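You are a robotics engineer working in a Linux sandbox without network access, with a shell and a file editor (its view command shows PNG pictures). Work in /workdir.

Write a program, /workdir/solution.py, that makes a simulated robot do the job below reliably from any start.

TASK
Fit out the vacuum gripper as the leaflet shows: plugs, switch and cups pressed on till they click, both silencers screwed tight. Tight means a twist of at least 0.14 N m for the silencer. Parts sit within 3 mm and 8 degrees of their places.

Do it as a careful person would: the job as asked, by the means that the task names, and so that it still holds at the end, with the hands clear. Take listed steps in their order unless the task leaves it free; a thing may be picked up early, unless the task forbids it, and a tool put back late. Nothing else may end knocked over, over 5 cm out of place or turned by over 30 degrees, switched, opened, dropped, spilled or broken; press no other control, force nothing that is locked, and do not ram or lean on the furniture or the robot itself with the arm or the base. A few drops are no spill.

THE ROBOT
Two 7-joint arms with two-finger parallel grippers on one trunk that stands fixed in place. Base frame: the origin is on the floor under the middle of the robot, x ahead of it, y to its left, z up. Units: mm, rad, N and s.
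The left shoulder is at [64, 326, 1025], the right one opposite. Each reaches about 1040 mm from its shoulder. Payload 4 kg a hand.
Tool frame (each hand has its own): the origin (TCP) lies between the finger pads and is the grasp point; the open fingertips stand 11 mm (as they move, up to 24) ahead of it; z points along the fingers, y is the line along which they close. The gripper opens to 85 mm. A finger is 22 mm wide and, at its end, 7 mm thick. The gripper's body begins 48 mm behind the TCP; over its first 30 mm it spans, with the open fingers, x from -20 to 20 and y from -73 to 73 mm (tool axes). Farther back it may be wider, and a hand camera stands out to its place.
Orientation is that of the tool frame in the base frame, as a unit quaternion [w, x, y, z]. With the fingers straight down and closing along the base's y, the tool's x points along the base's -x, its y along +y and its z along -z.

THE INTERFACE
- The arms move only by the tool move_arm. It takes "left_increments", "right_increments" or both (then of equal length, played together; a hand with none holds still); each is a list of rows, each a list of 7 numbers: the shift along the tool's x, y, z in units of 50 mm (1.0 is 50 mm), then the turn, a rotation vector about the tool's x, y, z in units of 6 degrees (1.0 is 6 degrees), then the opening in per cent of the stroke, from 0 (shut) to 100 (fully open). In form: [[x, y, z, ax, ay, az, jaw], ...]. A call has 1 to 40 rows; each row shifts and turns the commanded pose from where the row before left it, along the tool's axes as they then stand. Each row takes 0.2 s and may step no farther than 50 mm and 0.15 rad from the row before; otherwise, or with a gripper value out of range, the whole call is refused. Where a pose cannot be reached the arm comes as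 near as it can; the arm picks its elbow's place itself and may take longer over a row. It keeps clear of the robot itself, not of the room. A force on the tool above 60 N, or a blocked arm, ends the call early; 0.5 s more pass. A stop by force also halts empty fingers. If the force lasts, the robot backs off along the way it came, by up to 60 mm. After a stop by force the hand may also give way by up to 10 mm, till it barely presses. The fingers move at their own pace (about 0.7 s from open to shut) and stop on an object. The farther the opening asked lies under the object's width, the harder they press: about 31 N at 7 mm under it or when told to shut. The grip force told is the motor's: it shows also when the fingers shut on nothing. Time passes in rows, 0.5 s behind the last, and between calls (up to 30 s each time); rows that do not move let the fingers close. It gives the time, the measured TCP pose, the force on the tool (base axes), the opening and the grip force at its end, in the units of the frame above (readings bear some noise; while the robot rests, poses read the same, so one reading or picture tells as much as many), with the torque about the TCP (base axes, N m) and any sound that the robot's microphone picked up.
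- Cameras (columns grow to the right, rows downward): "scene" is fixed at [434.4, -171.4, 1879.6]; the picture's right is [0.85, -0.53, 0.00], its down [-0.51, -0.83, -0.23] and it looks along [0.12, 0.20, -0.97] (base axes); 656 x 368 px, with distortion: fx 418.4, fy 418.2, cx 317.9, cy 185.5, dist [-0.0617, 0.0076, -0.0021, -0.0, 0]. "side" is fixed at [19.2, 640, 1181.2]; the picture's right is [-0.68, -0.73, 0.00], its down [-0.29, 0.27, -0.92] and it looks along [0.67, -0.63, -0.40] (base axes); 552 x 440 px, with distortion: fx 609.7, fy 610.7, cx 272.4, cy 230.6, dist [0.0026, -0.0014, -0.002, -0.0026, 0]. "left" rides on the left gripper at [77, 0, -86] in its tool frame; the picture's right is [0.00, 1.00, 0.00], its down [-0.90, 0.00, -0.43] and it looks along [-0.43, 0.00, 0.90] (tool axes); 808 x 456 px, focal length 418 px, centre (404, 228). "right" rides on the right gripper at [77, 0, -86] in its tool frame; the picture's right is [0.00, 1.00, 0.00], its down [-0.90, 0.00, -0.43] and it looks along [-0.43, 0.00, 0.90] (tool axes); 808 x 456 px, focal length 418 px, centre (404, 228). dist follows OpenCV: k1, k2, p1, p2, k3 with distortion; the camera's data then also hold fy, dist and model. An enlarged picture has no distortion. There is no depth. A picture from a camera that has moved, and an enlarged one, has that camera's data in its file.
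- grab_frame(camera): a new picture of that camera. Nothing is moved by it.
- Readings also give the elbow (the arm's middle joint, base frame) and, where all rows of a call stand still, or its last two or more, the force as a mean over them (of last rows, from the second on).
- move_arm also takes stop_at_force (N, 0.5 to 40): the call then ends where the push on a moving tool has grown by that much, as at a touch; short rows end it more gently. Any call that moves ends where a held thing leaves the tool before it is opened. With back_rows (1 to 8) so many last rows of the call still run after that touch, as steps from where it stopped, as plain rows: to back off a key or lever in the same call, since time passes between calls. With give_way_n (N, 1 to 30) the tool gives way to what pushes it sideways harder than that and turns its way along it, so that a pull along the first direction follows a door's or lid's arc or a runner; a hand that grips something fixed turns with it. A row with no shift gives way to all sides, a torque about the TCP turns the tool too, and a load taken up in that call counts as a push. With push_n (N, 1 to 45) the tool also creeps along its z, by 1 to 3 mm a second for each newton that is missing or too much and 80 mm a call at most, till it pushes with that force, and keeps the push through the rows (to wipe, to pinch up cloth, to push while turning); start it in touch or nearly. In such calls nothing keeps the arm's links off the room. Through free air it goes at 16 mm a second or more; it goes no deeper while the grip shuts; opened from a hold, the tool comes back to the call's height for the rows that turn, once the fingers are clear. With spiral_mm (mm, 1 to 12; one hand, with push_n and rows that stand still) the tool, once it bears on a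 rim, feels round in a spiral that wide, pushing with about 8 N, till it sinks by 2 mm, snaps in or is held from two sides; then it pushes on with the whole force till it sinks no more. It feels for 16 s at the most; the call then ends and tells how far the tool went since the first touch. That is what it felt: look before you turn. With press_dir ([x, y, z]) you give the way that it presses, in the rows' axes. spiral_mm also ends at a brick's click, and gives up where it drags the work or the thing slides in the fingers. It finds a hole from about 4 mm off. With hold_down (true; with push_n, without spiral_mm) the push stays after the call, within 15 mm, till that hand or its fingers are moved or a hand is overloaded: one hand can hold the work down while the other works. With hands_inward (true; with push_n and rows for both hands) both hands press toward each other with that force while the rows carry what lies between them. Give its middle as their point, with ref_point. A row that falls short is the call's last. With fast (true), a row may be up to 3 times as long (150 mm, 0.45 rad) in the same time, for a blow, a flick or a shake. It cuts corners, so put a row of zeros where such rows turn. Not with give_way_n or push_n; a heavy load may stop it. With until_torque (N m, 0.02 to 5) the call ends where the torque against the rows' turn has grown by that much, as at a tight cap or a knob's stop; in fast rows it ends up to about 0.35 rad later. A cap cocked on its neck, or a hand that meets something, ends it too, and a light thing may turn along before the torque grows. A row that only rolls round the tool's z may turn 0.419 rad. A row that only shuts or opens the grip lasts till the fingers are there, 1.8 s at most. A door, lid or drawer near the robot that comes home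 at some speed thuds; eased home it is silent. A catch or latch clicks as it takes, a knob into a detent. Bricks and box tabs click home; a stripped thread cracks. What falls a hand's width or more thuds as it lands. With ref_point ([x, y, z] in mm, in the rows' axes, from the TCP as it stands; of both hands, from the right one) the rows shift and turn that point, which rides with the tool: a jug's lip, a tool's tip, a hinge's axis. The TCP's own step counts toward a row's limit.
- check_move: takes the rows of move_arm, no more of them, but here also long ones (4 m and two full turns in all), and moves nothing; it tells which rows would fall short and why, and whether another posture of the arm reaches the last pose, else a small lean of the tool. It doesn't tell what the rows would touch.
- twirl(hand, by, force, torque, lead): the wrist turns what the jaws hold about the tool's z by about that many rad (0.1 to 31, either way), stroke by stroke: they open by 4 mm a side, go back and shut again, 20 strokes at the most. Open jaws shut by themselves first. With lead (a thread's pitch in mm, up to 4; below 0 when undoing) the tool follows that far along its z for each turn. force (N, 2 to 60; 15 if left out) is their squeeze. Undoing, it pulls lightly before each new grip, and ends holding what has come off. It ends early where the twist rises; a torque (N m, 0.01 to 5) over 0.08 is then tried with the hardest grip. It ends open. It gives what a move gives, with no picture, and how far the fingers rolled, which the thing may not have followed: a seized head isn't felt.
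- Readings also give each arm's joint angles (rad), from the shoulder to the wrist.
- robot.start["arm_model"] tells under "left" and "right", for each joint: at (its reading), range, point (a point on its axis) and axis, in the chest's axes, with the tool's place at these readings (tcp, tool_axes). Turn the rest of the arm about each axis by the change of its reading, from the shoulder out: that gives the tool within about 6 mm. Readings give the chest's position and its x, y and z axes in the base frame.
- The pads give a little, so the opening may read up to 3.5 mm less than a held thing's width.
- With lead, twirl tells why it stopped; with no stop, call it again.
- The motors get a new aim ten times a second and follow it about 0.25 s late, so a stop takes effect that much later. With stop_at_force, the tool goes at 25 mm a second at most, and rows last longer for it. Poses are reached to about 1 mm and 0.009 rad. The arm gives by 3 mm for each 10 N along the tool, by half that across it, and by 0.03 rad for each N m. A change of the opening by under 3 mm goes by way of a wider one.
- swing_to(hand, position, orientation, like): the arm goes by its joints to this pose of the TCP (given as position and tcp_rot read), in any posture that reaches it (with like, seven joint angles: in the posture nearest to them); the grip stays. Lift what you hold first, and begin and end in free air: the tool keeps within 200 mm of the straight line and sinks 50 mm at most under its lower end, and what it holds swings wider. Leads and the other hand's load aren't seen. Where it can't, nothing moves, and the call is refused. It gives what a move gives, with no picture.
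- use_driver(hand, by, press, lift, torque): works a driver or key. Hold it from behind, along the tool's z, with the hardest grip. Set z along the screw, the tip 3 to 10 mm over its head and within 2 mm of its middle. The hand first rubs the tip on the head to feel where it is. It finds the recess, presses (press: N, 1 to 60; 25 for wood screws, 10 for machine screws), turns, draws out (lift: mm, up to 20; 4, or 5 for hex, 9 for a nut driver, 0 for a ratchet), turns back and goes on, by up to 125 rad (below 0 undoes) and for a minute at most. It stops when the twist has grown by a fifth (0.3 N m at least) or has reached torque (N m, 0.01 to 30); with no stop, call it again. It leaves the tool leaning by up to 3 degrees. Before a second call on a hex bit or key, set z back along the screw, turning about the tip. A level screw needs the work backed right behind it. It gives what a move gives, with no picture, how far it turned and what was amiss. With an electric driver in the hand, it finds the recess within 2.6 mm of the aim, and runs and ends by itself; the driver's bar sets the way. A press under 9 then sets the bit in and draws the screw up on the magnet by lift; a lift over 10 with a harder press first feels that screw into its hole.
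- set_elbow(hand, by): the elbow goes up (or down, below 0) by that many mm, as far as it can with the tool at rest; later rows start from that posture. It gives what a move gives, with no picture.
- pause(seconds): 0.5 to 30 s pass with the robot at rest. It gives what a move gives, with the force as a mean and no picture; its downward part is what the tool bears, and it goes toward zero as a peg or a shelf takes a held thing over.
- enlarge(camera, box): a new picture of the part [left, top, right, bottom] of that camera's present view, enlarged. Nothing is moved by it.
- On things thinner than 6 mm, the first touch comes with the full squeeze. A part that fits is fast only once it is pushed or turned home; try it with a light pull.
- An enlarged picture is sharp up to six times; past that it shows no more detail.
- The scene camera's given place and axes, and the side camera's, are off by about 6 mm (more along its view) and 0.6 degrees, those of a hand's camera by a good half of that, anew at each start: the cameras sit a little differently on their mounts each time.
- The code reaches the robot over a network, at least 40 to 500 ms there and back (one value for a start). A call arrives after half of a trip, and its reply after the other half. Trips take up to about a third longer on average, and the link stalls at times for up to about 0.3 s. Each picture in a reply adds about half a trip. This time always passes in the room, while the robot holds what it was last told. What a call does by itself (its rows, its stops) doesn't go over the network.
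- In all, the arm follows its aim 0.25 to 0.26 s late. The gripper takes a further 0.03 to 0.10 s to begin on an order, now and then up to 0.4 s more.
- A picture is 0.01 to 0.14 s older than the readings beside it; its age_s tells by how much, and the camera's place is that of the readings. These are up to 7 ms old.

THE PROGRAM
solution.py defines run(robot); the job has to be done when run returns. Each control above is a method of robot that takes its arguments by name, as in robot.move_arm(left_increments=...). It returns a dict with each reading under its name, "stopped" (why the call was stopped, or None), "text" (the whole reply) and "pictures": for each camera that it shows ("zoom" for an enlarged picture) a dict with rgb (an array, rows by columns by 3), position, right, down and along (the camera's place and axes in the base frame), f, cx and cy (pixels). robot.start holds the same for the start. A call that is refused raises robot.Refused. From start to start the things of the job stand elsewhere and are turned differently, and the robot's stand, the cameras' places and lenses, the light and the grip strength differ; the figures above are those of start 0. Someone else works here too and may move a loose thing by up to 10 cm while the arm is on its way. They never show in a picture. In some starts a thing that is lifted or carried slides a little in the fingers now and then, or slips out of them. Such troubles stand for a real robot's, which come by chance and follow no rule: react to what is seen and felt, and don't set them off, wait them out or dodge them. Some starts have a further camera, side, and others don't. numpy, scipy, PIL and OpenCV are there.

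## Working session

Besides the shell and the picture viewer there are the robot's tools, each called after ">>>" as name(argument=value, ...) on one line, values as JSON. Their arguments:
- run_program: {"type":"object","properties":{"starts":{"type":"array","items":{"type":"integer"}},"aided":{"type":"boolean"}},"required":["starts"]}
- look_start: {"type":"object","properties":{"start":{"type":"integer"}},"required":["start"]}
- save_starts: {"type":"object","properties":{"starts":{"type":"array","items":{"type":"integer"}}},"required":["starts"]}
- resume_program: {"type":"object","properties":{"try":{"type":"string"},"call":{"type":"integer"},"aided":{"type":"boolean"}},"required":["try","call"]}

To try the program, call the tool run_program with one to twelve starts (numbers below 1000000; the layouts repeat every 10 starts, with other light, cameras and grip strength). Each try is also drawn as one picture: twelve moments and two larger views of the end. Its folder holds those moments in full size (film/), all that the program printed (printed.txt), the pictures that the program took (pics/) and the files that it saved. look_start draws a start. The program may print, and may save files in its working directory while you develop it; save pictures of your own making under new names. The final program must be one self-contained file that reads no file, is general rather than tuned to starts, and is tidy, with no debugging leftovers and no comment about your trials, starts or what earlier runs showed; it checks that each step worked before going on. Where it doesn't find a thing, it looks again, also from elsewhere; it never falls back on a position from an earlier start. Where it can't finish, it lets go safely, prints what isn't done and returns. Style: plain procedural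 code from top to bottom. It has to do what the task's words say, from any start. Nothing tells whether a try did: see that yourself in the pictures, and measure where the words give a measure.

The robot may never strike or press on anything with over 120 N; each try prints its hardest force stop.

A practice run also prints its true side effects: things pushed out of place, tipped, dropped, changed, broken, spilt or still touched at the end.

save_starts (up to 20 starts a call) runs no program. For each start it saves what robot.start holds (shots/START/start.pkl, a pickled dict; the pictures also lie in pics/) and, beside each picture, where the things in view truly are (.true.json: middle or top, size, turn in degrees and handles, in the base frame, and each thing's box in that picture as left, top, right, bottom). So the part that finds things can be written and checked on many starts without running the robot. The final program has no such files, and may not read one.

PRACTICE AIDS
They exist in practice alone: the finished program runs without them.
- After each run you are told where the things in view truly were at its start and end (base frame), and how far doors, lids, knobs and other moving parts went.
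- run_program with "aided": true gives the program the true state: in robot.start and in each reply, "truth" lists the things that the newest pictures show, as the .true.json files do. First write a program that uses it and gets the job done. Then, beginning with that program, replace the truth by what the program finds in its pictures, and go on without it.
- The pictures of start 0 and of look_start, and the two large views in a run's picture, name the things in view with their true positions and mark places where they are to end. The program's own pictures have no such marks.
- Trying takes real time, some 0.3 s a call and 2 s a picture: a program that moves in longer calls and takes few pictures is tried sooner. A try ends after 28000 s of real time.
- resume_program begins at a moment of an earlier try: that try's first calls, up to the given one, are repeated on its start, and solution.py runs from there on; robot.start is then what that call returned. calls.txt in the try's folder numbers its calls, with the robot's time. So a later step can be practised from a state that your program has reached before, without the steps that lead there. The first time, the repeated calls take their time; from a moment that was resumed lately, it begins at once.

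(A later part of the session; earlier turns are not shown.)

```bash
cd /workdir; ls; ls w | head -100; wc -l src/*; cat build.sh; cmp solution.py w/solution_v7.py && echo same_as_v7
```

```text
build.sh
dev.py
dev2.py
ex.py
pics
runs
shots
solution.py
src
start0
w
a.png
a.txt
b.png
b.txt
body_stale.py
bodyfit.py
bodyfit2.py
bodyfit3.py
bodyx.pkl
cal011.pkl
cal_023_start200.pkl
cal_023_start201.pkl
cal_023_start202.pkl
cal_023_start203.pkl
cal_023_start204.pkl
cal_023_start205.pkl
cal_023_start206.pkl
cal_023_start207.pkl
cal_023_start208.pkl
cal_023_start209.pkl
cal_027_start210.pkl
cal_027_start211.pkl
cal_027_start212.pkl
cal_027_start213.pkl
cal_027_start214.pkl
cal_027_start215.pkl
cal_027_start216.pkl
cal_027_start218.pkl
cal_027_start219.pkl
data.py
deep.py
drop.py
e_screw.py
exp.py
f1.py
f2.py
fin.py
findbody.py
frames.pkl
h1.py
h10.py
h11.py
h2.py
h2.txt
h3.py
h4.py
h5.py
h6.py
h7.png
h7.py
h8.py
h9.py
key.sh
l.txt
lint.py
m1.py
m2.py
mkresume.py
mon.sh
mont.py
o.png
o1
o1.txt
o2
o2.png
o2.txt
p1.py
p2.py
p3.py
p4.py
p5.py
partfit.py
rect.py
s0.png
s1.png
s1.py
s2.png
s2.py
s3.png
s3.py
s4.png
s4.py
s5.png
s6.png
s7.png
s8.png
s9.png
scenes_a.png
scenes_b.png
sol.py
solution_023.py
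solution_v7.py
src_v1
src_v2
src_v3
src_v4
src_v5
src_v6
src_v7
src_v7pre
   115 src/a_data.py
   183 src/b_geom.py
   241 src/c_robot.py
   302 src/d_vision.py
   119 src/dev_tail.py
   141 src/e_find.py
   277 src/f_things.py
   226 src/g_plan.py
   488 src/h_work.py
    56 src/z_run.py
  2148 total
#!/bin/bash
cd /workdir
if [ "$1" = final ]; then cat src/[a-z]_*.py > solution.py; else cat src/[a-z]_*.py src/dev_tail.py $1 > solution.py; fi
cat src/[a-z]_*.py > w/sol.py
python3 w/lint.py w/sol.py; python3 -c "import ast;ast.parse(open('solution.py').read())"
same_as_v7
```

```bash
cd /workdir; cat src/c_robot.py; cat w/v10.py
```

```text
# ---------------------------------------------------------------- readings and moves

def call(control, **arguments):
    reply = getattr(STATE["robot"], control)(**arguments)
    STATE["readings"].update(reply)
    if reply.get("heard"):
        STATE["sounds"].append(str(reply["heard"]))
    return reply


def reading(hand, name):
    return STATE["readings"][hand + "_" + name]


def tool_pose(hand):
    """The measured TCP and tool axes in the cell frame."""
    origin, axes = STATE["frame"][hand]
    w, x, y, z = reading(hand, "tcp_rot")
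    return axes.T @ (reading(hand, "position") - origin), axes.T @ Rotation.from_quat([x, y, z, w]).as_matrix()


def row(hand, shift=(0, 0, 0), turn=(0, 0, 0)):
    jaw = float(np.clip(STATE["jaw"][hand] / 0.85, 0, 100))
    return [float(s) / 50 for s in shift] + [float(np.degrees(t)) / 6 for t in turn] + [jaw]


def play(hand, rows, **options):
    """Play rows. True if the hand got through them all."""
    for first in range(0, len(rows), 40):
        reply = call("move_arm", **{hand + "_increments": rows[first:first + 40]}, **options)
        if reply["stopped"] or any("out of reach" in key for key in reply):
            STATE["aim"][hand] = tool_pose(hand)
            return False
    return True


def rows_to(hand, p, R, step=30.0):
    """The rows for a straight line from the hand's aim to a new one, in whole tenths of a millimetre."""
    start, start_axes = at, axes = STATE["aim"][hand]
    whole_turn, rows = rotvec(start_axes.T @ R), []
    count = int(max(1, np.ceil(np.linalg.norm(p - start) / step), np.ceil(np.linalg.norm(whole_turn) / 0.14)))
    for share in np.arange(1, count + 1) / count:
        shift = np.round((start + share * (p - start) - at) @ axes, 1)
        turn = np.round(rotvec(axes.T @ start_axes @ rot(share * whole_turn)), 3)
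        rows.append(row(hand, shift, turn))
        at, axes = at + axes @ shift, axes @ rot(turn)
    STATE["aim"][hand] = (at, axes)
    return rows


def move(hand, p, R=None, step=30.0, **options):
    """Move in a straight line. True if nothing stopped the hand."""
    return play(hand, rows_to(hand, p, STATE["aim"][hand][1] if R is None else R, step) + [row(hand)], **options)


def nudge(hand, shift, **options):
    return move(hand, STATE["aim"][hand][0] + shift, **options)


def follow(hand, poses, **options):
    return all(move(hand, p, R, **options) for p, R in poses)


def settle(hand, p, R, within=0.4):
    """Correct the aim till the measured pose is the wanted one."""
    for share in (0.8, 0.6, 0.5):
        (at, axes), (aim, aim_axes) = tool_pose(hand), STATE["aim"][hand]
        miss = p - at
        if np.linalg.norm(miss * [1, 1, 0.4]) < within and np.linalg.norm(rotvec(R @ axes.T)) < 0.012:
            break
        move(hand, aim + share * miss, rot(share * rotvec(R @ axes.T)) @ aim_axes, step=12)
    STATE["aim"][hand] = (np.array(p, float), R)


def force(hand):
    """The force on the tool in the cell frame."""
    return STATE["frame"][hand][1].T @ reading(hand, "ft_force")


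def holding(hand):
    return STATE["held"] is not None and abs(reading(hand, "opening") - STATE["held"]["width"]) < 6


def set_jaw(hand, opening):
    STATE["jaw"][hand] = opening
    play(hand, [row(hand)])
    return reading(hand, "opening")


def swing(hand, p, R):
    """Go to a pose by the joints, elbow up; where the robot refuses that, by rows along the same way. True if it got there."""
    origin, axes = STATE["frame"][hand]
    x, y, z, w = Rotation.from_matrix(axes @ R).as_quat()
    side = 1 if hand == "right" else -1
    q = joints(hand, p, R)
    like = [side * q[0], q[1], 0, q[2], -side * q[3], q[4], -side * q[5]]
    try:
        reply = call("swing_to", hand=hand, position=(origin + axes @ p).tolist(),
                     orientation=[float(w), float(x), float(y), float(z)], like=[float(a) for a in like])
        through = not reply["stopped"]
    except STATE["robot"].Refused:
        start = joints(hand, *tool_pose(hand))
        stops = [arm_places(hand, start + t * (q - start))[1:] for t in np.linspace(0, 1, 2 + int(np.abs(q - start).max() / 0.12))]
        through = play(hand, [line for stop in stops[1:-1] + [(p, R)] for line in rows_to(hand, *stop, 35)] + [row(hand)])
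    arrived = through and np.linalg.norm(tool_pose(hand)[0] - p) < 6
    STATE["aim"][hand] = (np.array(p, float), R) if arrived else tool_pose(hand)
    return arrived


# ---------------------------------------------------------------- reach and clearance

def shoulder(hand):
    return np.array([60.0, 330.0 if hand == "left" else -330.0, 1025.0])


def shoulder_in_cell(hand):
    origin, axes = STATE["frame"][hand]
    return axes.T @ (shoulder(hand) - origin)


def joints(hand, p, R):
    """Angles of the elbow-up posture: bearing, shoulder, elbow and the wrist's three."""
    origin, axes = STATE["frame"][hand]
    wrist = origin + axes @ (p - WRIST * R[:, 2]) - shoulder(hand)
    span = np.linalg.norm(wrist)
    elbow = np.arccos(np.clip((span ** 2 - UPPER_ARM ** 2 - FOREARM ** 2) / (2 * UPPER_ARM * FOREARM), -1, 1))
    bearing = np.arctan2(wrist[1], wrist[0])
    lift = np.arccos(wrist[2] / span) - np.arctan2(FOREARM * np.sin(elbow), UPPER_ARM + FOREARM * np.cos(elbow))
    M = (rot_z(bearing) @ rot_y(lift + elbow)).T @ axes @ R
    sign = 1 if M[0, 2] >= 0 else -1
    return np.array([bearing, lift, elbow, np.arctan2(sign * M[1, 2], sign * M[0, 2]),
                     sign * np.arccos(np.clip(M[2, 2], -1, 1)), np.arctan2(-sign * M[2, 1], sign * M[2, 0])])


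def arm_places(hand, q):
    """The elbow, the TCP and the tool axes at these angles, in the cell frame."""
    upper = STATE["frame"][hand][1].T @ rot_z(q[0]) @ rot_y(q[1])
    fore = upper @ rot_y(q[2])
    R = fore @ rot_z(q[3]) @ rot_y(q[4]) @ rot_z(q[5] + np.pi)
    elbow = shoulder_in_cell(hand) + UPPER_ARM * upper[:, 2]
    return elbow, elbow + FOREARM * fore[:, 2] + WRIST * R[:, 2], R


def strain(hand, p, R):
    """How awkward a pose is for the arm; infinite where it is out of reach. Plans keep a margin that a loaded hand may use."""
    q, margin = joints(hand, p, R), 0 if STATE["held"] else 0.07
    if not (0.16 + 2 * margin < q[2] < 2.37 - margin and (np.abs(q[[0, 4, 5]]) < np.array([2.67, 1.99, 2.92]) - margin).all()):
        return np.inf
    stretched = 4 * max(0, 0.6 - q[2])
    cramped = 4 * max(0, 0.15 - q[1]) + 4 * max(0, 0.3 - abs(q[4]))
    return stretched + cramped + 0.25 * abs(q[5]) + 0.3 * abs(q[3])


def least_room():
    """The least room for the hand. Plans keep a margin, since a part never sits in the fingers quite as planned.

    The allowance is for a part that can't be had otherwise: the hand is a little slimmer than its model, and feels its way.
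    """
    return 0.5 if STATE["held"] else 1.4 - STATE["allowance"]


def clearance(hand, p, R, balls, solids):
    """Least distance of the hand (balls in the tool frame) and the forearm from the solids, as far as it matters."""
    elbow = arm_places(hand, joints(hand, p, R))[0]
    wrist = p - WRIST * R[:, 2]
    balls = np.vstack([moved_balls(balls, p, R), [(*(wrist + t * (elbow - wrist)), 70) for t in (0.25, 0.5, 0.75, 1)]])
    front = np.linalg.norm(balls[:, :3] - p, axis=1) < 45
    away = distances(p[None], solids)[:, 0]
    return min(gap(balls[front], solids[away < 75]), gap(balls[~front], solids[(away < 150) | (solids[:, 4].max(1) > 70)]))


def solids_of(things):
    return [solid for thing in things for solid in placed(MODELS[thing["kind"]]["solids"], thing["p"], thing["R"])]


def obstacles(*without):
    others = [thing for thing in STATE["things"] if not any(thing is other for other in (*without, STATE["held"]))]
    return np.array([block(*limits) for limits in FURNITURE] + MODELS["body"]["solids"] + solids_of(others))


def load_balls(kind, hold, spare=0.0):
    """A held part as balls in the tool frame."""
    points = MODELS[kind]["points"][::5] @ hold[1].T + hold[0]
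    return np.c_[points, np.full(len(points), spare)]


def in_stages(start, stops):
    """These stops, with more of them where they lie far apart: a long swing may stray from the way that was checked."""
    for a, b in zip([start] + stops, stops):
        yield from np.linspace(a, b, 2 + int(np.abs(b - a)[[0, 4]].max() / 1.2))[1:]


def travel(hand, p, R):
    """Swing to a pose, by way of higher stops where the direct way is not clear."""
    other, held = HANDS[hand == "left"], STATE["held"]
    if np.linalg.norm(arm_places(hand, joints(hand, p, R))[1] - p) > 1 or STATE["busy"] == other and not park(other):
        return False
    STATE["busy"] = hand
    balls, solids = hand_balls(reading(hand, "opening")), obstacles()
    if held:
        balls = np.vstack([balls, load_balls(held["kind"], held["hold"])])

    def room(q):
        return clearance(hand, *arm_places(hand, q)[1:], balls, solids)

    for _ in range(2):
        start, goal = joints(hand, *tool_pose(hand)), joints(hand, p, R)
        wanted = min(20, 0.8 * room(start), 0.8 * room(goal))
        if np.abs(goal - start).max() < 0.12:
            return move(hand, p, R)
        routes = []
        for first, second in ((0, 0), (0.15, 0), (0, 0.15), (0.15, 0.15), (0.3, 0.3), (0.5, 0.5)):
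            stops = [q - [0, a, 0, 0, 0, 0] for q, a in ((start, first), (goal, second)) if a] + [goal]
            least = min(room(a + t * (b - a)) for a, b in zip([start] + stops, stops) for t in np.linspace(0, 1, 17))
            routes.append((min(least, wanted), stops))
            if least >= wanted:
                break
        least, stops = max(routes, key=lambda route: route[0])
        if least > min(wanted, 3) - 1e-6 and all(swing(hand, *arm_places(hand, q)[1:]) for q in in_stages(start, stops)):
            return True
        if held and not holding(hand):
            return False
        swing(hand, *arm_places(hand, joints(hand, *tool_pose(hand)) - [0, 0.2, 0, 0, 0, 0])[1:])
    return False


def rest_pose(hand):
    """High up near the shoulder, turned a little away from the other arm."""
    origin, axes = STATE["frame"][hand]
    bearing = 0.45 if hand == "left" else -0.45
    p = shoulder(hand) + rot_z(bearing) @ [400, 0, 110]
    return axes.T @ (p - origin), axes.T @ tool_axes(bearing, 0.1)


def park(hand):
    STATE["busy"] = None
    parked = travel(hand, *rest_pose(hand))
    STATE["busy"] = None
    return parked
from data import *
d=LOG('029_start172'); at_view(d,54); STATE['held']=None
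h='left'
goal=joints(h,*tool_pose(h))
start=joints(h,np.array([-5.4,-167,127.5]),tool_axes(np.radians(-28),np.radians(-57)))-[0,.15,0,0,0,0]
print(start,goal)
balls=hand_balls(40.8); solids=obstacles()
cup=np.array(solids_of([t for t in STATE['things'] if t['kind']=='cup' and abs(t['p'][0]-142)<9]))
for t in np.linspace(0,1,25):
    q=start+t*(goal-start); _,p,R=arm_places(h,q)
    print(round(t,2),q,p.round(),round(clearance(h,p,R,balls,solids)),round(gap(moved_balls(balls,p,R),cup)))
print('flat way')
for p in ([281,-252,0.4],[350,-234,-4],[415,-215,-8.5]):
    p=np.array(p); R=tool_axes(np.radians(15),np.radians(64)); print(p,round(clearance(h,p,R,balls,solids)),round(gap(moved_balls(balls,p,R),cup)))
```

```bash
cd /workdir; cat src/a_data.py src/g_plan.py
```

```text
"""Fit out the vacuum gripper as its leaflet shows.

Places are given in the cell frame. Its origin is the middle of the gripper body's top face,
x runs to the right along the body, y away from its lettered side and z up. The program finds
this frame in its pictures. Units: mm, rad, N.
"""
import itertools

import cv2
import numpy as np
from scipy.spatial.transform import Rotation

UP = np.array([0.0, 0.0, 1.0])
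TABLE = -50.0
PLATE_HEIGHT = 790.0
TABLE_AREA = (-405, 620, -239, 330)

# The room's fixed furniture: x, y and z limits, and the radius of its upright edges.
FURNITURE = [
    (-405, 1200, -239, 470, -90, TABLE - 0.9, 0),
    (-1200, 1200, 460, 560, -90, 900, 0),
    (-1200, -438, -232, 470, 50, 103, 0),
    (-640, -482, -155, -30, 100, 185, 0),
    (-1000, -490, 130, 470, 100, 700, 0),
    (342, 850, -700, -115, 140, 180, 32),
]

# Round features of the body: x, y, radius, height, radius of the bore's mouth, colour.
BOSSES = [(x, y, 6, 42, 2.4, "steel") for x in (-100, 100) for y in (-52, 52)] + [
    (-104, 0, 10.5, 16, 0, "steel"), (104, 0, 10.5, 16, 0, "steel"),
    (-45, 48, 11.5, 26, 0, "brass"), (15, 48, 11.5, 26, 0, "brass"),
    (50, -50, 10.5, 14, 0, "black"), (-45, -2, 10.5, 14, 0, "black"),
    (-23, -46, 9.5, 12, 0, "black"), (-1, -46, 9.5, 12, 0, "black"),
]

# The parts; heights count from a part's foot. grips: where the fingers can hold it (from and to which height, round which
# one, and how wide it is there); only the first serves to seat it. press: the most force for that. A turned part has
# sections (a colour and pairs of height and radius) and marks (colour, height and radius of a round spot on one of its ends).
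PARTS = {
    "plug": dict(colour="red", grips=[(12, 30, 21, 15.8), (12, 30, 16, 15.8)], press=24, clicks=True, marks=[],
                 sections=[("red", (0, 4.3), (1, 5), (12, 5)), ("red", (12, 8), (29.3, 8), (30, 7.4))]),
    "switch": dict(colour="green", grips=[(12, 36, 27, 28), (12, 36, 19, 28)], press=30, clicks=True),
    "pin": dict(colour="steel", grips=[(14, 38, 29, 11.9), (0, 38, 15, 11.9)], press=8, clicks=False, marks=[("steel", 46, 1.7)],
                sections=[("steel", (0, 5.3), (0.8, 6), (38, 6)), ("steel", (38, 6), (46, 1.7))]),
    "cartridge": dict(colour="orange", grips=[(22, 46, 37, 14.1), (0, 46, 18, 14.1)], press=10, clicks=False, marks=[],
                      sections=[("orange", (0, 6.3), (0.8, 7), (46, 7)), ("white", (46, 5), (52, 5))]),
    "silencer": dict(colour="black", grips=[(16, 44, 35, 28.9), (0, 44, 14, 28.9)], press=5, hover=34, clicks=False, marks=[],
                     sections=[("black", (0, 15), (12, 15)), ("white", (12, 14.2), (37.5, 14.2)),
                               ("black", (37.5, 14.3), (43, 14.3), (44, 13.4))]),
    "sleeve": dict(colour="black", grips=[(4, 30, 21, 21.6), (0, 30, 13, 21.6)], press=6, clicks=False,
                   marks=[("black", 30, 6.7), ("black", 0, 6.7)],
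                   sections=[("black", (0, 10), (0.6, 10.5), (29.4, 10.5), (30, 10))]),
    "cup": dict(colour="blue", grips=[(20, 41, 32, 37.2), (0, 16, 4, 21.6)], press=30, clicks=True, marks=[("blue", 25, 2.9)],
                sections=[("brass", (0, 10.8), (16, 10.8)), ("blue", (16, 12.5), (20.5, 16.6), (25.5, 12.5)),
                          ("blue", (25.5, 12.5), (33.5, 19.6), (34, 19.6))]),
}

# How far the fingers lean from a part's axis (degrees): steep grips seat it, flat ones get it out from under
# the furniture, and crosswise ones turn it.
LEANS = {"steep": (0, 10, -10, 20, -20, 30, -30, -34, 38, -38, 45, -45, 52), "flat": (-49, -53, -57, 58, 64, 68, 72),
         "crosswise": (90, -90, 70, -70, 110, -110, 135, -135, 145, -145, 180)}

# Hues in degrees, with their spread, in the plane of log(red / green) and log(blue / green).
HUES = {"red": (0, 15), "orange": (-43, 12), "brass": (-68, 12), "green": (-155, 25), "blue": (130, 25)}

# The silencers' thread: its pitch and length. They are turned till the twist is TIGHT, or has long been FIRM (N m).
PITCH, THREAD = 1.5, 4.5
TIGHT, FIRM = 0.32, 0.19

# Between places, all that the hand carries keeps above this height.
CRUISE = 85.0

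# The merit from which a find counts as sure.
SURE = 0.57

# The leaflet's steps in order: the part, where its foot belongs, and the height at which it meets its seat.
STEPS = (
    [("plug", (50, -50, 2), 14), ("plug", (-45, -2, 2), 14), ("switch", (-12, -46, 1.5), 13.5)]
    + [("pin", (x, 0, 0), 16) for x in (-104, 104)]
    + [("cartridge", (x, 48, 0), 26) for x in (-45, 15)]
    + [("silencer", (x, 48, 18.5), 26) for x in (-45, 15)]
    + [("sleeve", (x, y, 0), 42) for y in (52, -52) for x in (-100, 100)]
    + [("cup", (x, y, 30), 42) for y in (52, -52) for x in (-100, 100)]
)

# Rounds of places for the hand camera, each with the point of the table that it looks at.
VIEWPOINTS = [
    [((-260, -170, 340), (-275, -100)), ((-240, 110, 340), (-250, 40)), ((20, 130, 340), (20, 50)),
     ((290, 110, 340), (330, 20)), ((260, -150, 340), (275, -90)), ((110, -215, 300), (120, -225)),
     ((0, -190, 340), (0, -110)), ((-170, -215, 300), (-180, -225))],
    [((170, -170, 220), (400, -150)), ((420, 40, 260), (440, -100)), ((400, 120, 300), (450, 150)), ((150, 130, 260), (150, 150)),
     ((-120, 130, 260), (-140, 150)), ((-290, -20, 270), (-330, 0)), ((-150, -150, 240), (-170, -140)),
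     ((-20, -190, 260), (-20, -225))],
    [((220, -150, 145), (430, -230)), ((470, 30, 150), (490, -240))],
]

# The two loose storage plates: x, y and radius of their collars.
NESTS = {
    "left nest": [(-30, 29, 12), (-30, -21, 12), (30, 29, 11), (30, -21, 11)],
    "right nest": [(-30, 29, 10), (30, 29, 10), (-11, -21, 10), (11, -21, 8)],
}
NEST_TOP = TABLE + 6

# Where the leaflet and the plates are looked for: round which point, how far from it, and at which turns (degrees).
STANDS = {"leaflet": ((-30, 230), 150, range(-36, 37, 2)),
          "left nest": ((-235, -39), 110, range(-44, 45, 4)), "right nest": ((235, -39), 110, range(-44, 45, 4))}

# The arm: upper arm, forearm, wrist to TCP; and the hand camera in the tool frame.
UPPER_ARM, FOREARM, WRIST = 420.8, 314.4, 309.5
CAMERA_AT = np.array([77.0, 0.0, -86.0])
CAMERA_AXES = np.array([[0, 1, 0], [-0.9028, 0, -0.4301], [-0.4301, 0, 0.9028]]).T
HANDS = ("left", "right")

# What the program knows at run time.
STATE = {}


# ---------------------------------------------------------------- planning grips

def grips(kind, sort="steep"):
    """Ways to hold a part with this sort of grip, best first. hold is the part's pose in the tool frame."""
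    crosswise, found = sort == "crosswise", []
    zones = PARTS[kind]["grips"][:2 if crosswise else 1]
    for (low, high, middle, across), quarter, lean in itertools.product(zones, range(4 if kind == "switch" else 1), LEANS[sort]):
        width = 42 if quarter % 2 else across
        R, tip, balls = tool_axes(quarter * np.pi / 2, np.radians(lean)).T, fingertip(width), hand_balls(width + 3)
        for aside, depth in itertools.product((0, -4, 4, -8, 8), (2, 4, 6, 9, 12, 15)):
            p = np.array([aside, 0, tip - depth]) - middle * R[:, 2]
            axis = p + np.outer(np.arange(low, high, 0.5), R[:, 2])
            contact = ((np.abs(axis[:, 0]) < 11) & (axis[:, 2] < tip)).sum() / 2
            if contact >= 8.5 and (kind != "cup" or depth >= 6) and gap(balls, placed(MODELS[kind]["solids"], p, R)) > 0:
                cost = abs(abs(lean) - 90) / 20 + 0.2 * max(0, 9 - depth) if crosswise else abs(lean) / (20 if lean > 0 else 14)
                cost += 0.15 * max(0, 21 - contact) + 0.012 * aside ** 2 + 0.3 * (quarter % 2)
                found.append(dict(cost=cost, family=(quarter, lean), hold=(p, R), width=width))
    return sorted(found + (end_grips(kind) if crosswise else []), key=lambda grip: grip["cost"])


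def end_grips(kind):
    """Ways to hold a lying part by its two ends. A cup's hollow lip gives no such hold."""
    length, spins, found = 2 * MODELS[kind]["middle"][2], {"switch": 16, "cup": 0}.get(kind, 1), []
    for sign, spin, aside, depth in itertools.product((1, -1), range(spins), (0, -4, 4, -6, 6), (3, 5, 8)):
        R = rot_x(sign * np.pi / 2) @ rot_z(spin * np.pi / 8)
        p = np.array([aside, 0, fingertip(length) - depth]) - R[:, 2] * length / 2
        found.append(dict(cost=5 + 0.03 * aside ** 2 - 0.2 * depth, family=("ends", sign, spin), hold=(p, R), width=length))
    return found


def tool_for(p, R, hold):
    """The tool's pose that puts a part, held so, at this pose."""
    axes = R @ hold[1].T
    return p - axes @ hold[0], axes


def easiest_turns(hand, kind, p, R, hold):
    """The part's poses that look alike, with what they cost the arm, easiest first."""
    alike = [R] if kind == "switch" else [R @ rot_z(a) for a in np.radians(np.arange(0, 360, 15))]
    options = []
    for axes in alike:
        sideways, down = abs(axes[2] @ hold[1][1]), -axes[2] @ hold[1][2]
        if sideways < 0.55 and down > (0.25 if R[2, 2] > 0.99 else 0.5):
            options.append((strain(hand, *tool_for(p, axes, hold)) + 10 * max(0, 0.65 - down) + 12 * max(0, sideways - 0.13), axes))
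    return sorted((option for option in options if np.isfinite(option[0])), key=lambda option: option[0])


def ways_out(hand, p, R, balls):
    """Ways from a pose up to cruising height, each a cost and a list of poses: straight up, slanting, or back and then round the shoulder."""
    rise = max(CRUISE - moved_balls(balls, p, R)[:, 2].min(), 15)
    yield 0, [(p + rise * UP, R)]
    if R[2, 2] > -0.99 and p[2] < 0:
        for direction in (unit(UP - R[:, 2]), -R[:, 2]):
            yield 0.3, [(p + rise * direction / direction[2], R)]
        stops = [(0.6, rise, p - back * R[:, 2]) for back in (50, 20)]
        for up, back in ((25, 80), (12, 80), (25, 150), (12, 150), (15, 220)) if R[2, 2] > -0.65 else ():
            stops.append((2, rise + 100, p + up * UP - back * unit(R[:, 2] * [1, 1, 0])))
        for (cost, lift, via), aside in itertools.product(stops, (0, 0.25, -0.25)):
            raised = (lift + p[2] - via[2]) / np.linalg.norm((via - shoulder_in_cell(hand))[:2])
            yield cost, [(via, R), arm_places(hand, joints(hand, via, R) + [aside, -raised, 0, 0, 0, 0])[1:]]


def room_along(hand, way, balls, load, solids):
    """The hand's least room on a way through these poses; minus infinity where it is too tight, for the hand or its load."""
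    least, near = 99.0, solids[distances(way[0][0][None], solids)[:, 0] < 170]
    for (p, R), (end, end_axes), spare in zip(way, way[1:], (-1.5, 5)):
        if np.isinf(strain(hand, end, end_axes)):
            return -np.inf
        for share in np.linspace(0, 1, 9) ** 1.6:
            at, axes = p + share * (end - p), rot(share * rotvec(end_axes @ R.T)) @ R
            least = min(least, clearance(hand, at, axes, balls, solids))
            if least < least_room() or np.abs(end - p)[:2].max() > 1 and gap(moved_balls(load, at, axes), near) < spare:
                return -np.inf
    return least


def best_access(hand, kind, p, turns, grip, solids, bound=np.inf):
    """The cheapest way for the hand to be at a part's place with this grip, and to get there and away."""
    best, load = None, load_balls(kind, grip["hold"])
    shut, opened = hand_balls(grip["width"]), {play: hand_balls(grip["width"] + play) for play in (12, 6)}
    for effort, axes in turns:
        if effort >= bound:
            break
        at, R = tool_for(p, axes, grip["hold"])
        effort += 4 * sum(np.linalg.norm(at - tried) < 8 and np.linalg.norm(R - tried_axes) < 0.3 for tried, tried_axes in STATE["blocked"])
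        room_shut = min(clearance(hand, at, R, shut, solids), 5)
        if room_shut < least_room() or effort + 0.5 * (5 - room_shut) >= bound:
            continue
        for play, balls in opened.items():
            if clearance(hand, at, R, balls, solids) < least_room():
                continue
            for cost, way in ways_out(hand, at, R, np.vstack([balls, load])):
                cost += effort + (play < 12) * 0.8
                if cost + 0.5 * (5 - room_shut) < bound:
                    room = room_along(hand, [(at, R)] + way, balls, load, solids)
                    cost += 0.5 * (5 - min(room, room_shut))
                    if cost < bound:
                        bound, best = cost, dict(cost=cost, p=at, R=R, way=way, opening=grip["width"] + play, part_axes=axes)
    return best


def plan_transfer(thing, goals, bound=np.inf, sort="steep", ignored=()):
    """The cheapest hand and grip that take a part from where it is to one of the goals (place and axes)."""
    kind, solids, best, turns = thing["kind"], obstacles(thing, *ignored), None, {}
    for grip, hand in itertools.product(grips(kind, sort), STATE["hands"]):
        key = (hand, grip["family"])
        if key not in turns:
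            turns[key] = [easiest_turns(hand, kind, p, R, grip["hold"]) for p, R in [(thing["p"], thing["R"])] + goals]
        here, *there = turns[key]
        if not here or not any(there):
            continue
        cost = grip["cost"] + 0.7 * (hand != STATE["busy"])
        easiest = min(options[0][0] for options in there if options)
        pick = best_access(hand, kind, thing["p"], here, grip, solids, bound - cost - easiest - 0.1)
        for goal, options in zip(goals, there) if pick else ():
            place = best_access(hand, kind, goal[0], options, grip, solids, bound - cost - pick["cost"] - 0.1)
            if place:
                bound = cost + pick["cost"] + place["cost"]
                best = dict(cost=bound, thing=thing, hand=hand, grip=grip, pick=pick, goal=goal)
    return best


def free_spots(thing, distance, count):
    """Roomy places on the table, about that far from the shoulders, where a part can be set down; each with the arm's bearing."""
    points = np.array([(x, y, TABLE + 12) for x in range(-320, 421, 20) for y in range(-160, 141, 20)], float)
    room = distances(points, obstacles(thing)[1:]).min(0)
    shoulders = [shoulder_in_cell(hand) for hand in STATE["hands"]]
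    away = np.max([np.linalg.norm((points - at)[:, :2], axis=1) for at in shoulders], 0)
    cost = np.abs(away - distance) / 8 - np.minimum(room, 75) + np.abs(points[:, 0]) / 15
    cost += 99 * (np.linalg.norm((points - thing["p"])[:, :2], axis=1) < 90) + 99 * (room < 30)
    spots = []
    for point in points[np.argsort(cost)]:
        if len(spots) < count and all(np.linalg.norm(point - spot) > 80 for spot, _ in spots):
            outward = point - min(shoulders, key=lambda at: np.linalg.norm(at - point))
            spots.append((point, np.arctan2(outward[1], outward[0])))
    return spots


def upright_goals(thing):
    """Poses in which a part stands free on the table."""
    kind = thing["kind"]
    turns = np.radians(np.arange(0, 360, 45 if kind == "switch" else 360))
    return [(resting_place(kind, R, spot, TABLE), R) for spot, bearing in free_spots(thing, 560, 3) for R in map(rot_z, bearing + turns)]


def lying_ways(kind):
    return [way for way in resting_ways(kind) if abs(way[2, 2]) < 0.9]


def lying_goals(thing):
    """Poses in which a part lies on the table with its top toward the arm, so that a slanting grip can stand it up."""
    kind, onward = thing["kind"], upright_goals(thing)
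    for (spot, bearing), turn, way in itertools.product(free_spots(thing, 620, 10), (0, 0.6, -0.6), lying_ways(kind)):
        R = rot_z(bearing + turn + np.pi - np.arctan2(way[1, 2], way[0, 2])) @ way
        p = resting_place(kind, R, spot, TABLE)
        if plan_transfer(dict(thing, p=p, R=R), onward, 9, ignored=[thing]):
            yield p, R


def resting_goals(thing, ways, above=0):
    """Poses in which a part rests in one of these ways, turned anyhow, at free places on the table or just above them."""
    turned = [rot_z(a) @ way for way in ways for a in np.radians(np.arange(0, 360, 30))]
    return [(resting_place(thing["kind"], R, spot, TABLE + above), R) for spot, _ in free_spots(thing, 600, 3) for R in turned]


def plan_staging(thing, ignored=()):
    """A plan that brings a part a step nearer to standing in a free place: upside down, lying anyhow, lying ready, upright."""
    if thing["R"][2, 2] < -0.9:
        choices = [resting_goals(thing, lying_ways(thing["kind"]), above) for above in (0, 6)] + [resting_goals(thing, [thing["R"]])]
    else:
        plan = plan_transfer(thing, upright_goals(thing), ignored=ignored)
        if plan or thing["R"][2, 2] > 0.9:
            return plan or plan_transfer(thing, upright_goals(thing), sort="flat", ignored=ignored)
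        choices = itertools.chain(([goal] for goal in itertools.islice(lying_goals(thing), 6)), [resting_goals(thing, [thing["R"]])])
    return next(filter(None, (plan_transfer(thing, goals, sort="crosswise", ignored=ignored) for goals in choices)), None)


def plan_step(kind, seat):
    """What to do next to get a part of this kind to its seat: take it there, restage it, or clear a neighbour away."""
    candidates = [thing for thing in STATE["things"] if thing["in_seat"] and not thing["mounted"]]
    candidates = candidates or sorted((t for t in loose_parts() if t["kind"] == kind), key=lambda t: np.linalg.norm(t["p"] - seat))
    best = None
    for thing in candidates:
        best = plan_transfer(thing, [(seat, np.eye(3))], best["cost"] - 1 if best else 13) or best
    if best:
        return dict(best, to_seat=True)
    for plan in filter(None, map(plan_staging, candidates)):
        return dict(plan, to_seat=False)
    for thing in candidates:
        others = sorted((other for other in loose_parts() if other is not thing), key=lambda other: np.linalg.norm(other["p"] - thing["p"]))
        near = [other for other in others if np.linalg.norm(other["p"] - thing["p"]) < 120]
        if near and plan_staging(thing, near):
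            for plan in filter(None, map(plan_staging, near)):
                return dict(plan, to_seat=False)
    return None


def plan_somehow(kind, seat):
    """The next step for this seat; with less room for the hand if the table was just looked over and nothing else is left."""
    for allowance in (0, 3.5, 7) if STATE["fresh"] else (0,):
        STATE["allowance"] = allowance
        plan = plan_step(kind, seat)
        if plan:
            return plan
    return None


def plan_strokes(thing):
    """The hand, grip and range of turns (from the first, clockwise) for screwing a silencer down."""
    solids, best, step = obstacles(thing), None, np.radians(10)
    for grip, hand in itertools.product(grips("silencer"), STATE["hands"]):
        if abs((grip["hold"][0] + 35 * grip["hold"][1][:, 2])[0]) > 1 or best and grip["cost"] > best["cost"]:
            continue
        balls = np.vstack([hand_balls(grip["width"]), hand_balls(grip["width"] + 10)])
        poses = [tool_for(thing["p"] - 2 * UP, rot_z(-k * step), grip["hold"]) for k in range(36)]
        efforts = np.array([strain(hand, p, R) + (0 if clearance(hand, p, R, balls, solids) > 3 else np.inf) for p, R in poses])
        for first, count in itertools.product(range(36), range(5, 23, 2)):
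            cost = grip["cost"] + 0.5 * efforts.take(range(first - 1, first + count + 2), mode="wrap").max() + 25 / count
            cost += 0.7 * (hand != STATE["busy"])
            if cost < (best["cost"] if best else np.inf):
                way = next(ways_out(hand, *poses[first], balls))[1]
                if room_along(hand, [poses[first]] + way, balls, balls[:0], solids) > 0:
                    best = dict(cost=cost, hand=hand, grip=grip, first=-first * step, sweep=count * step, way=way)
    return best
```

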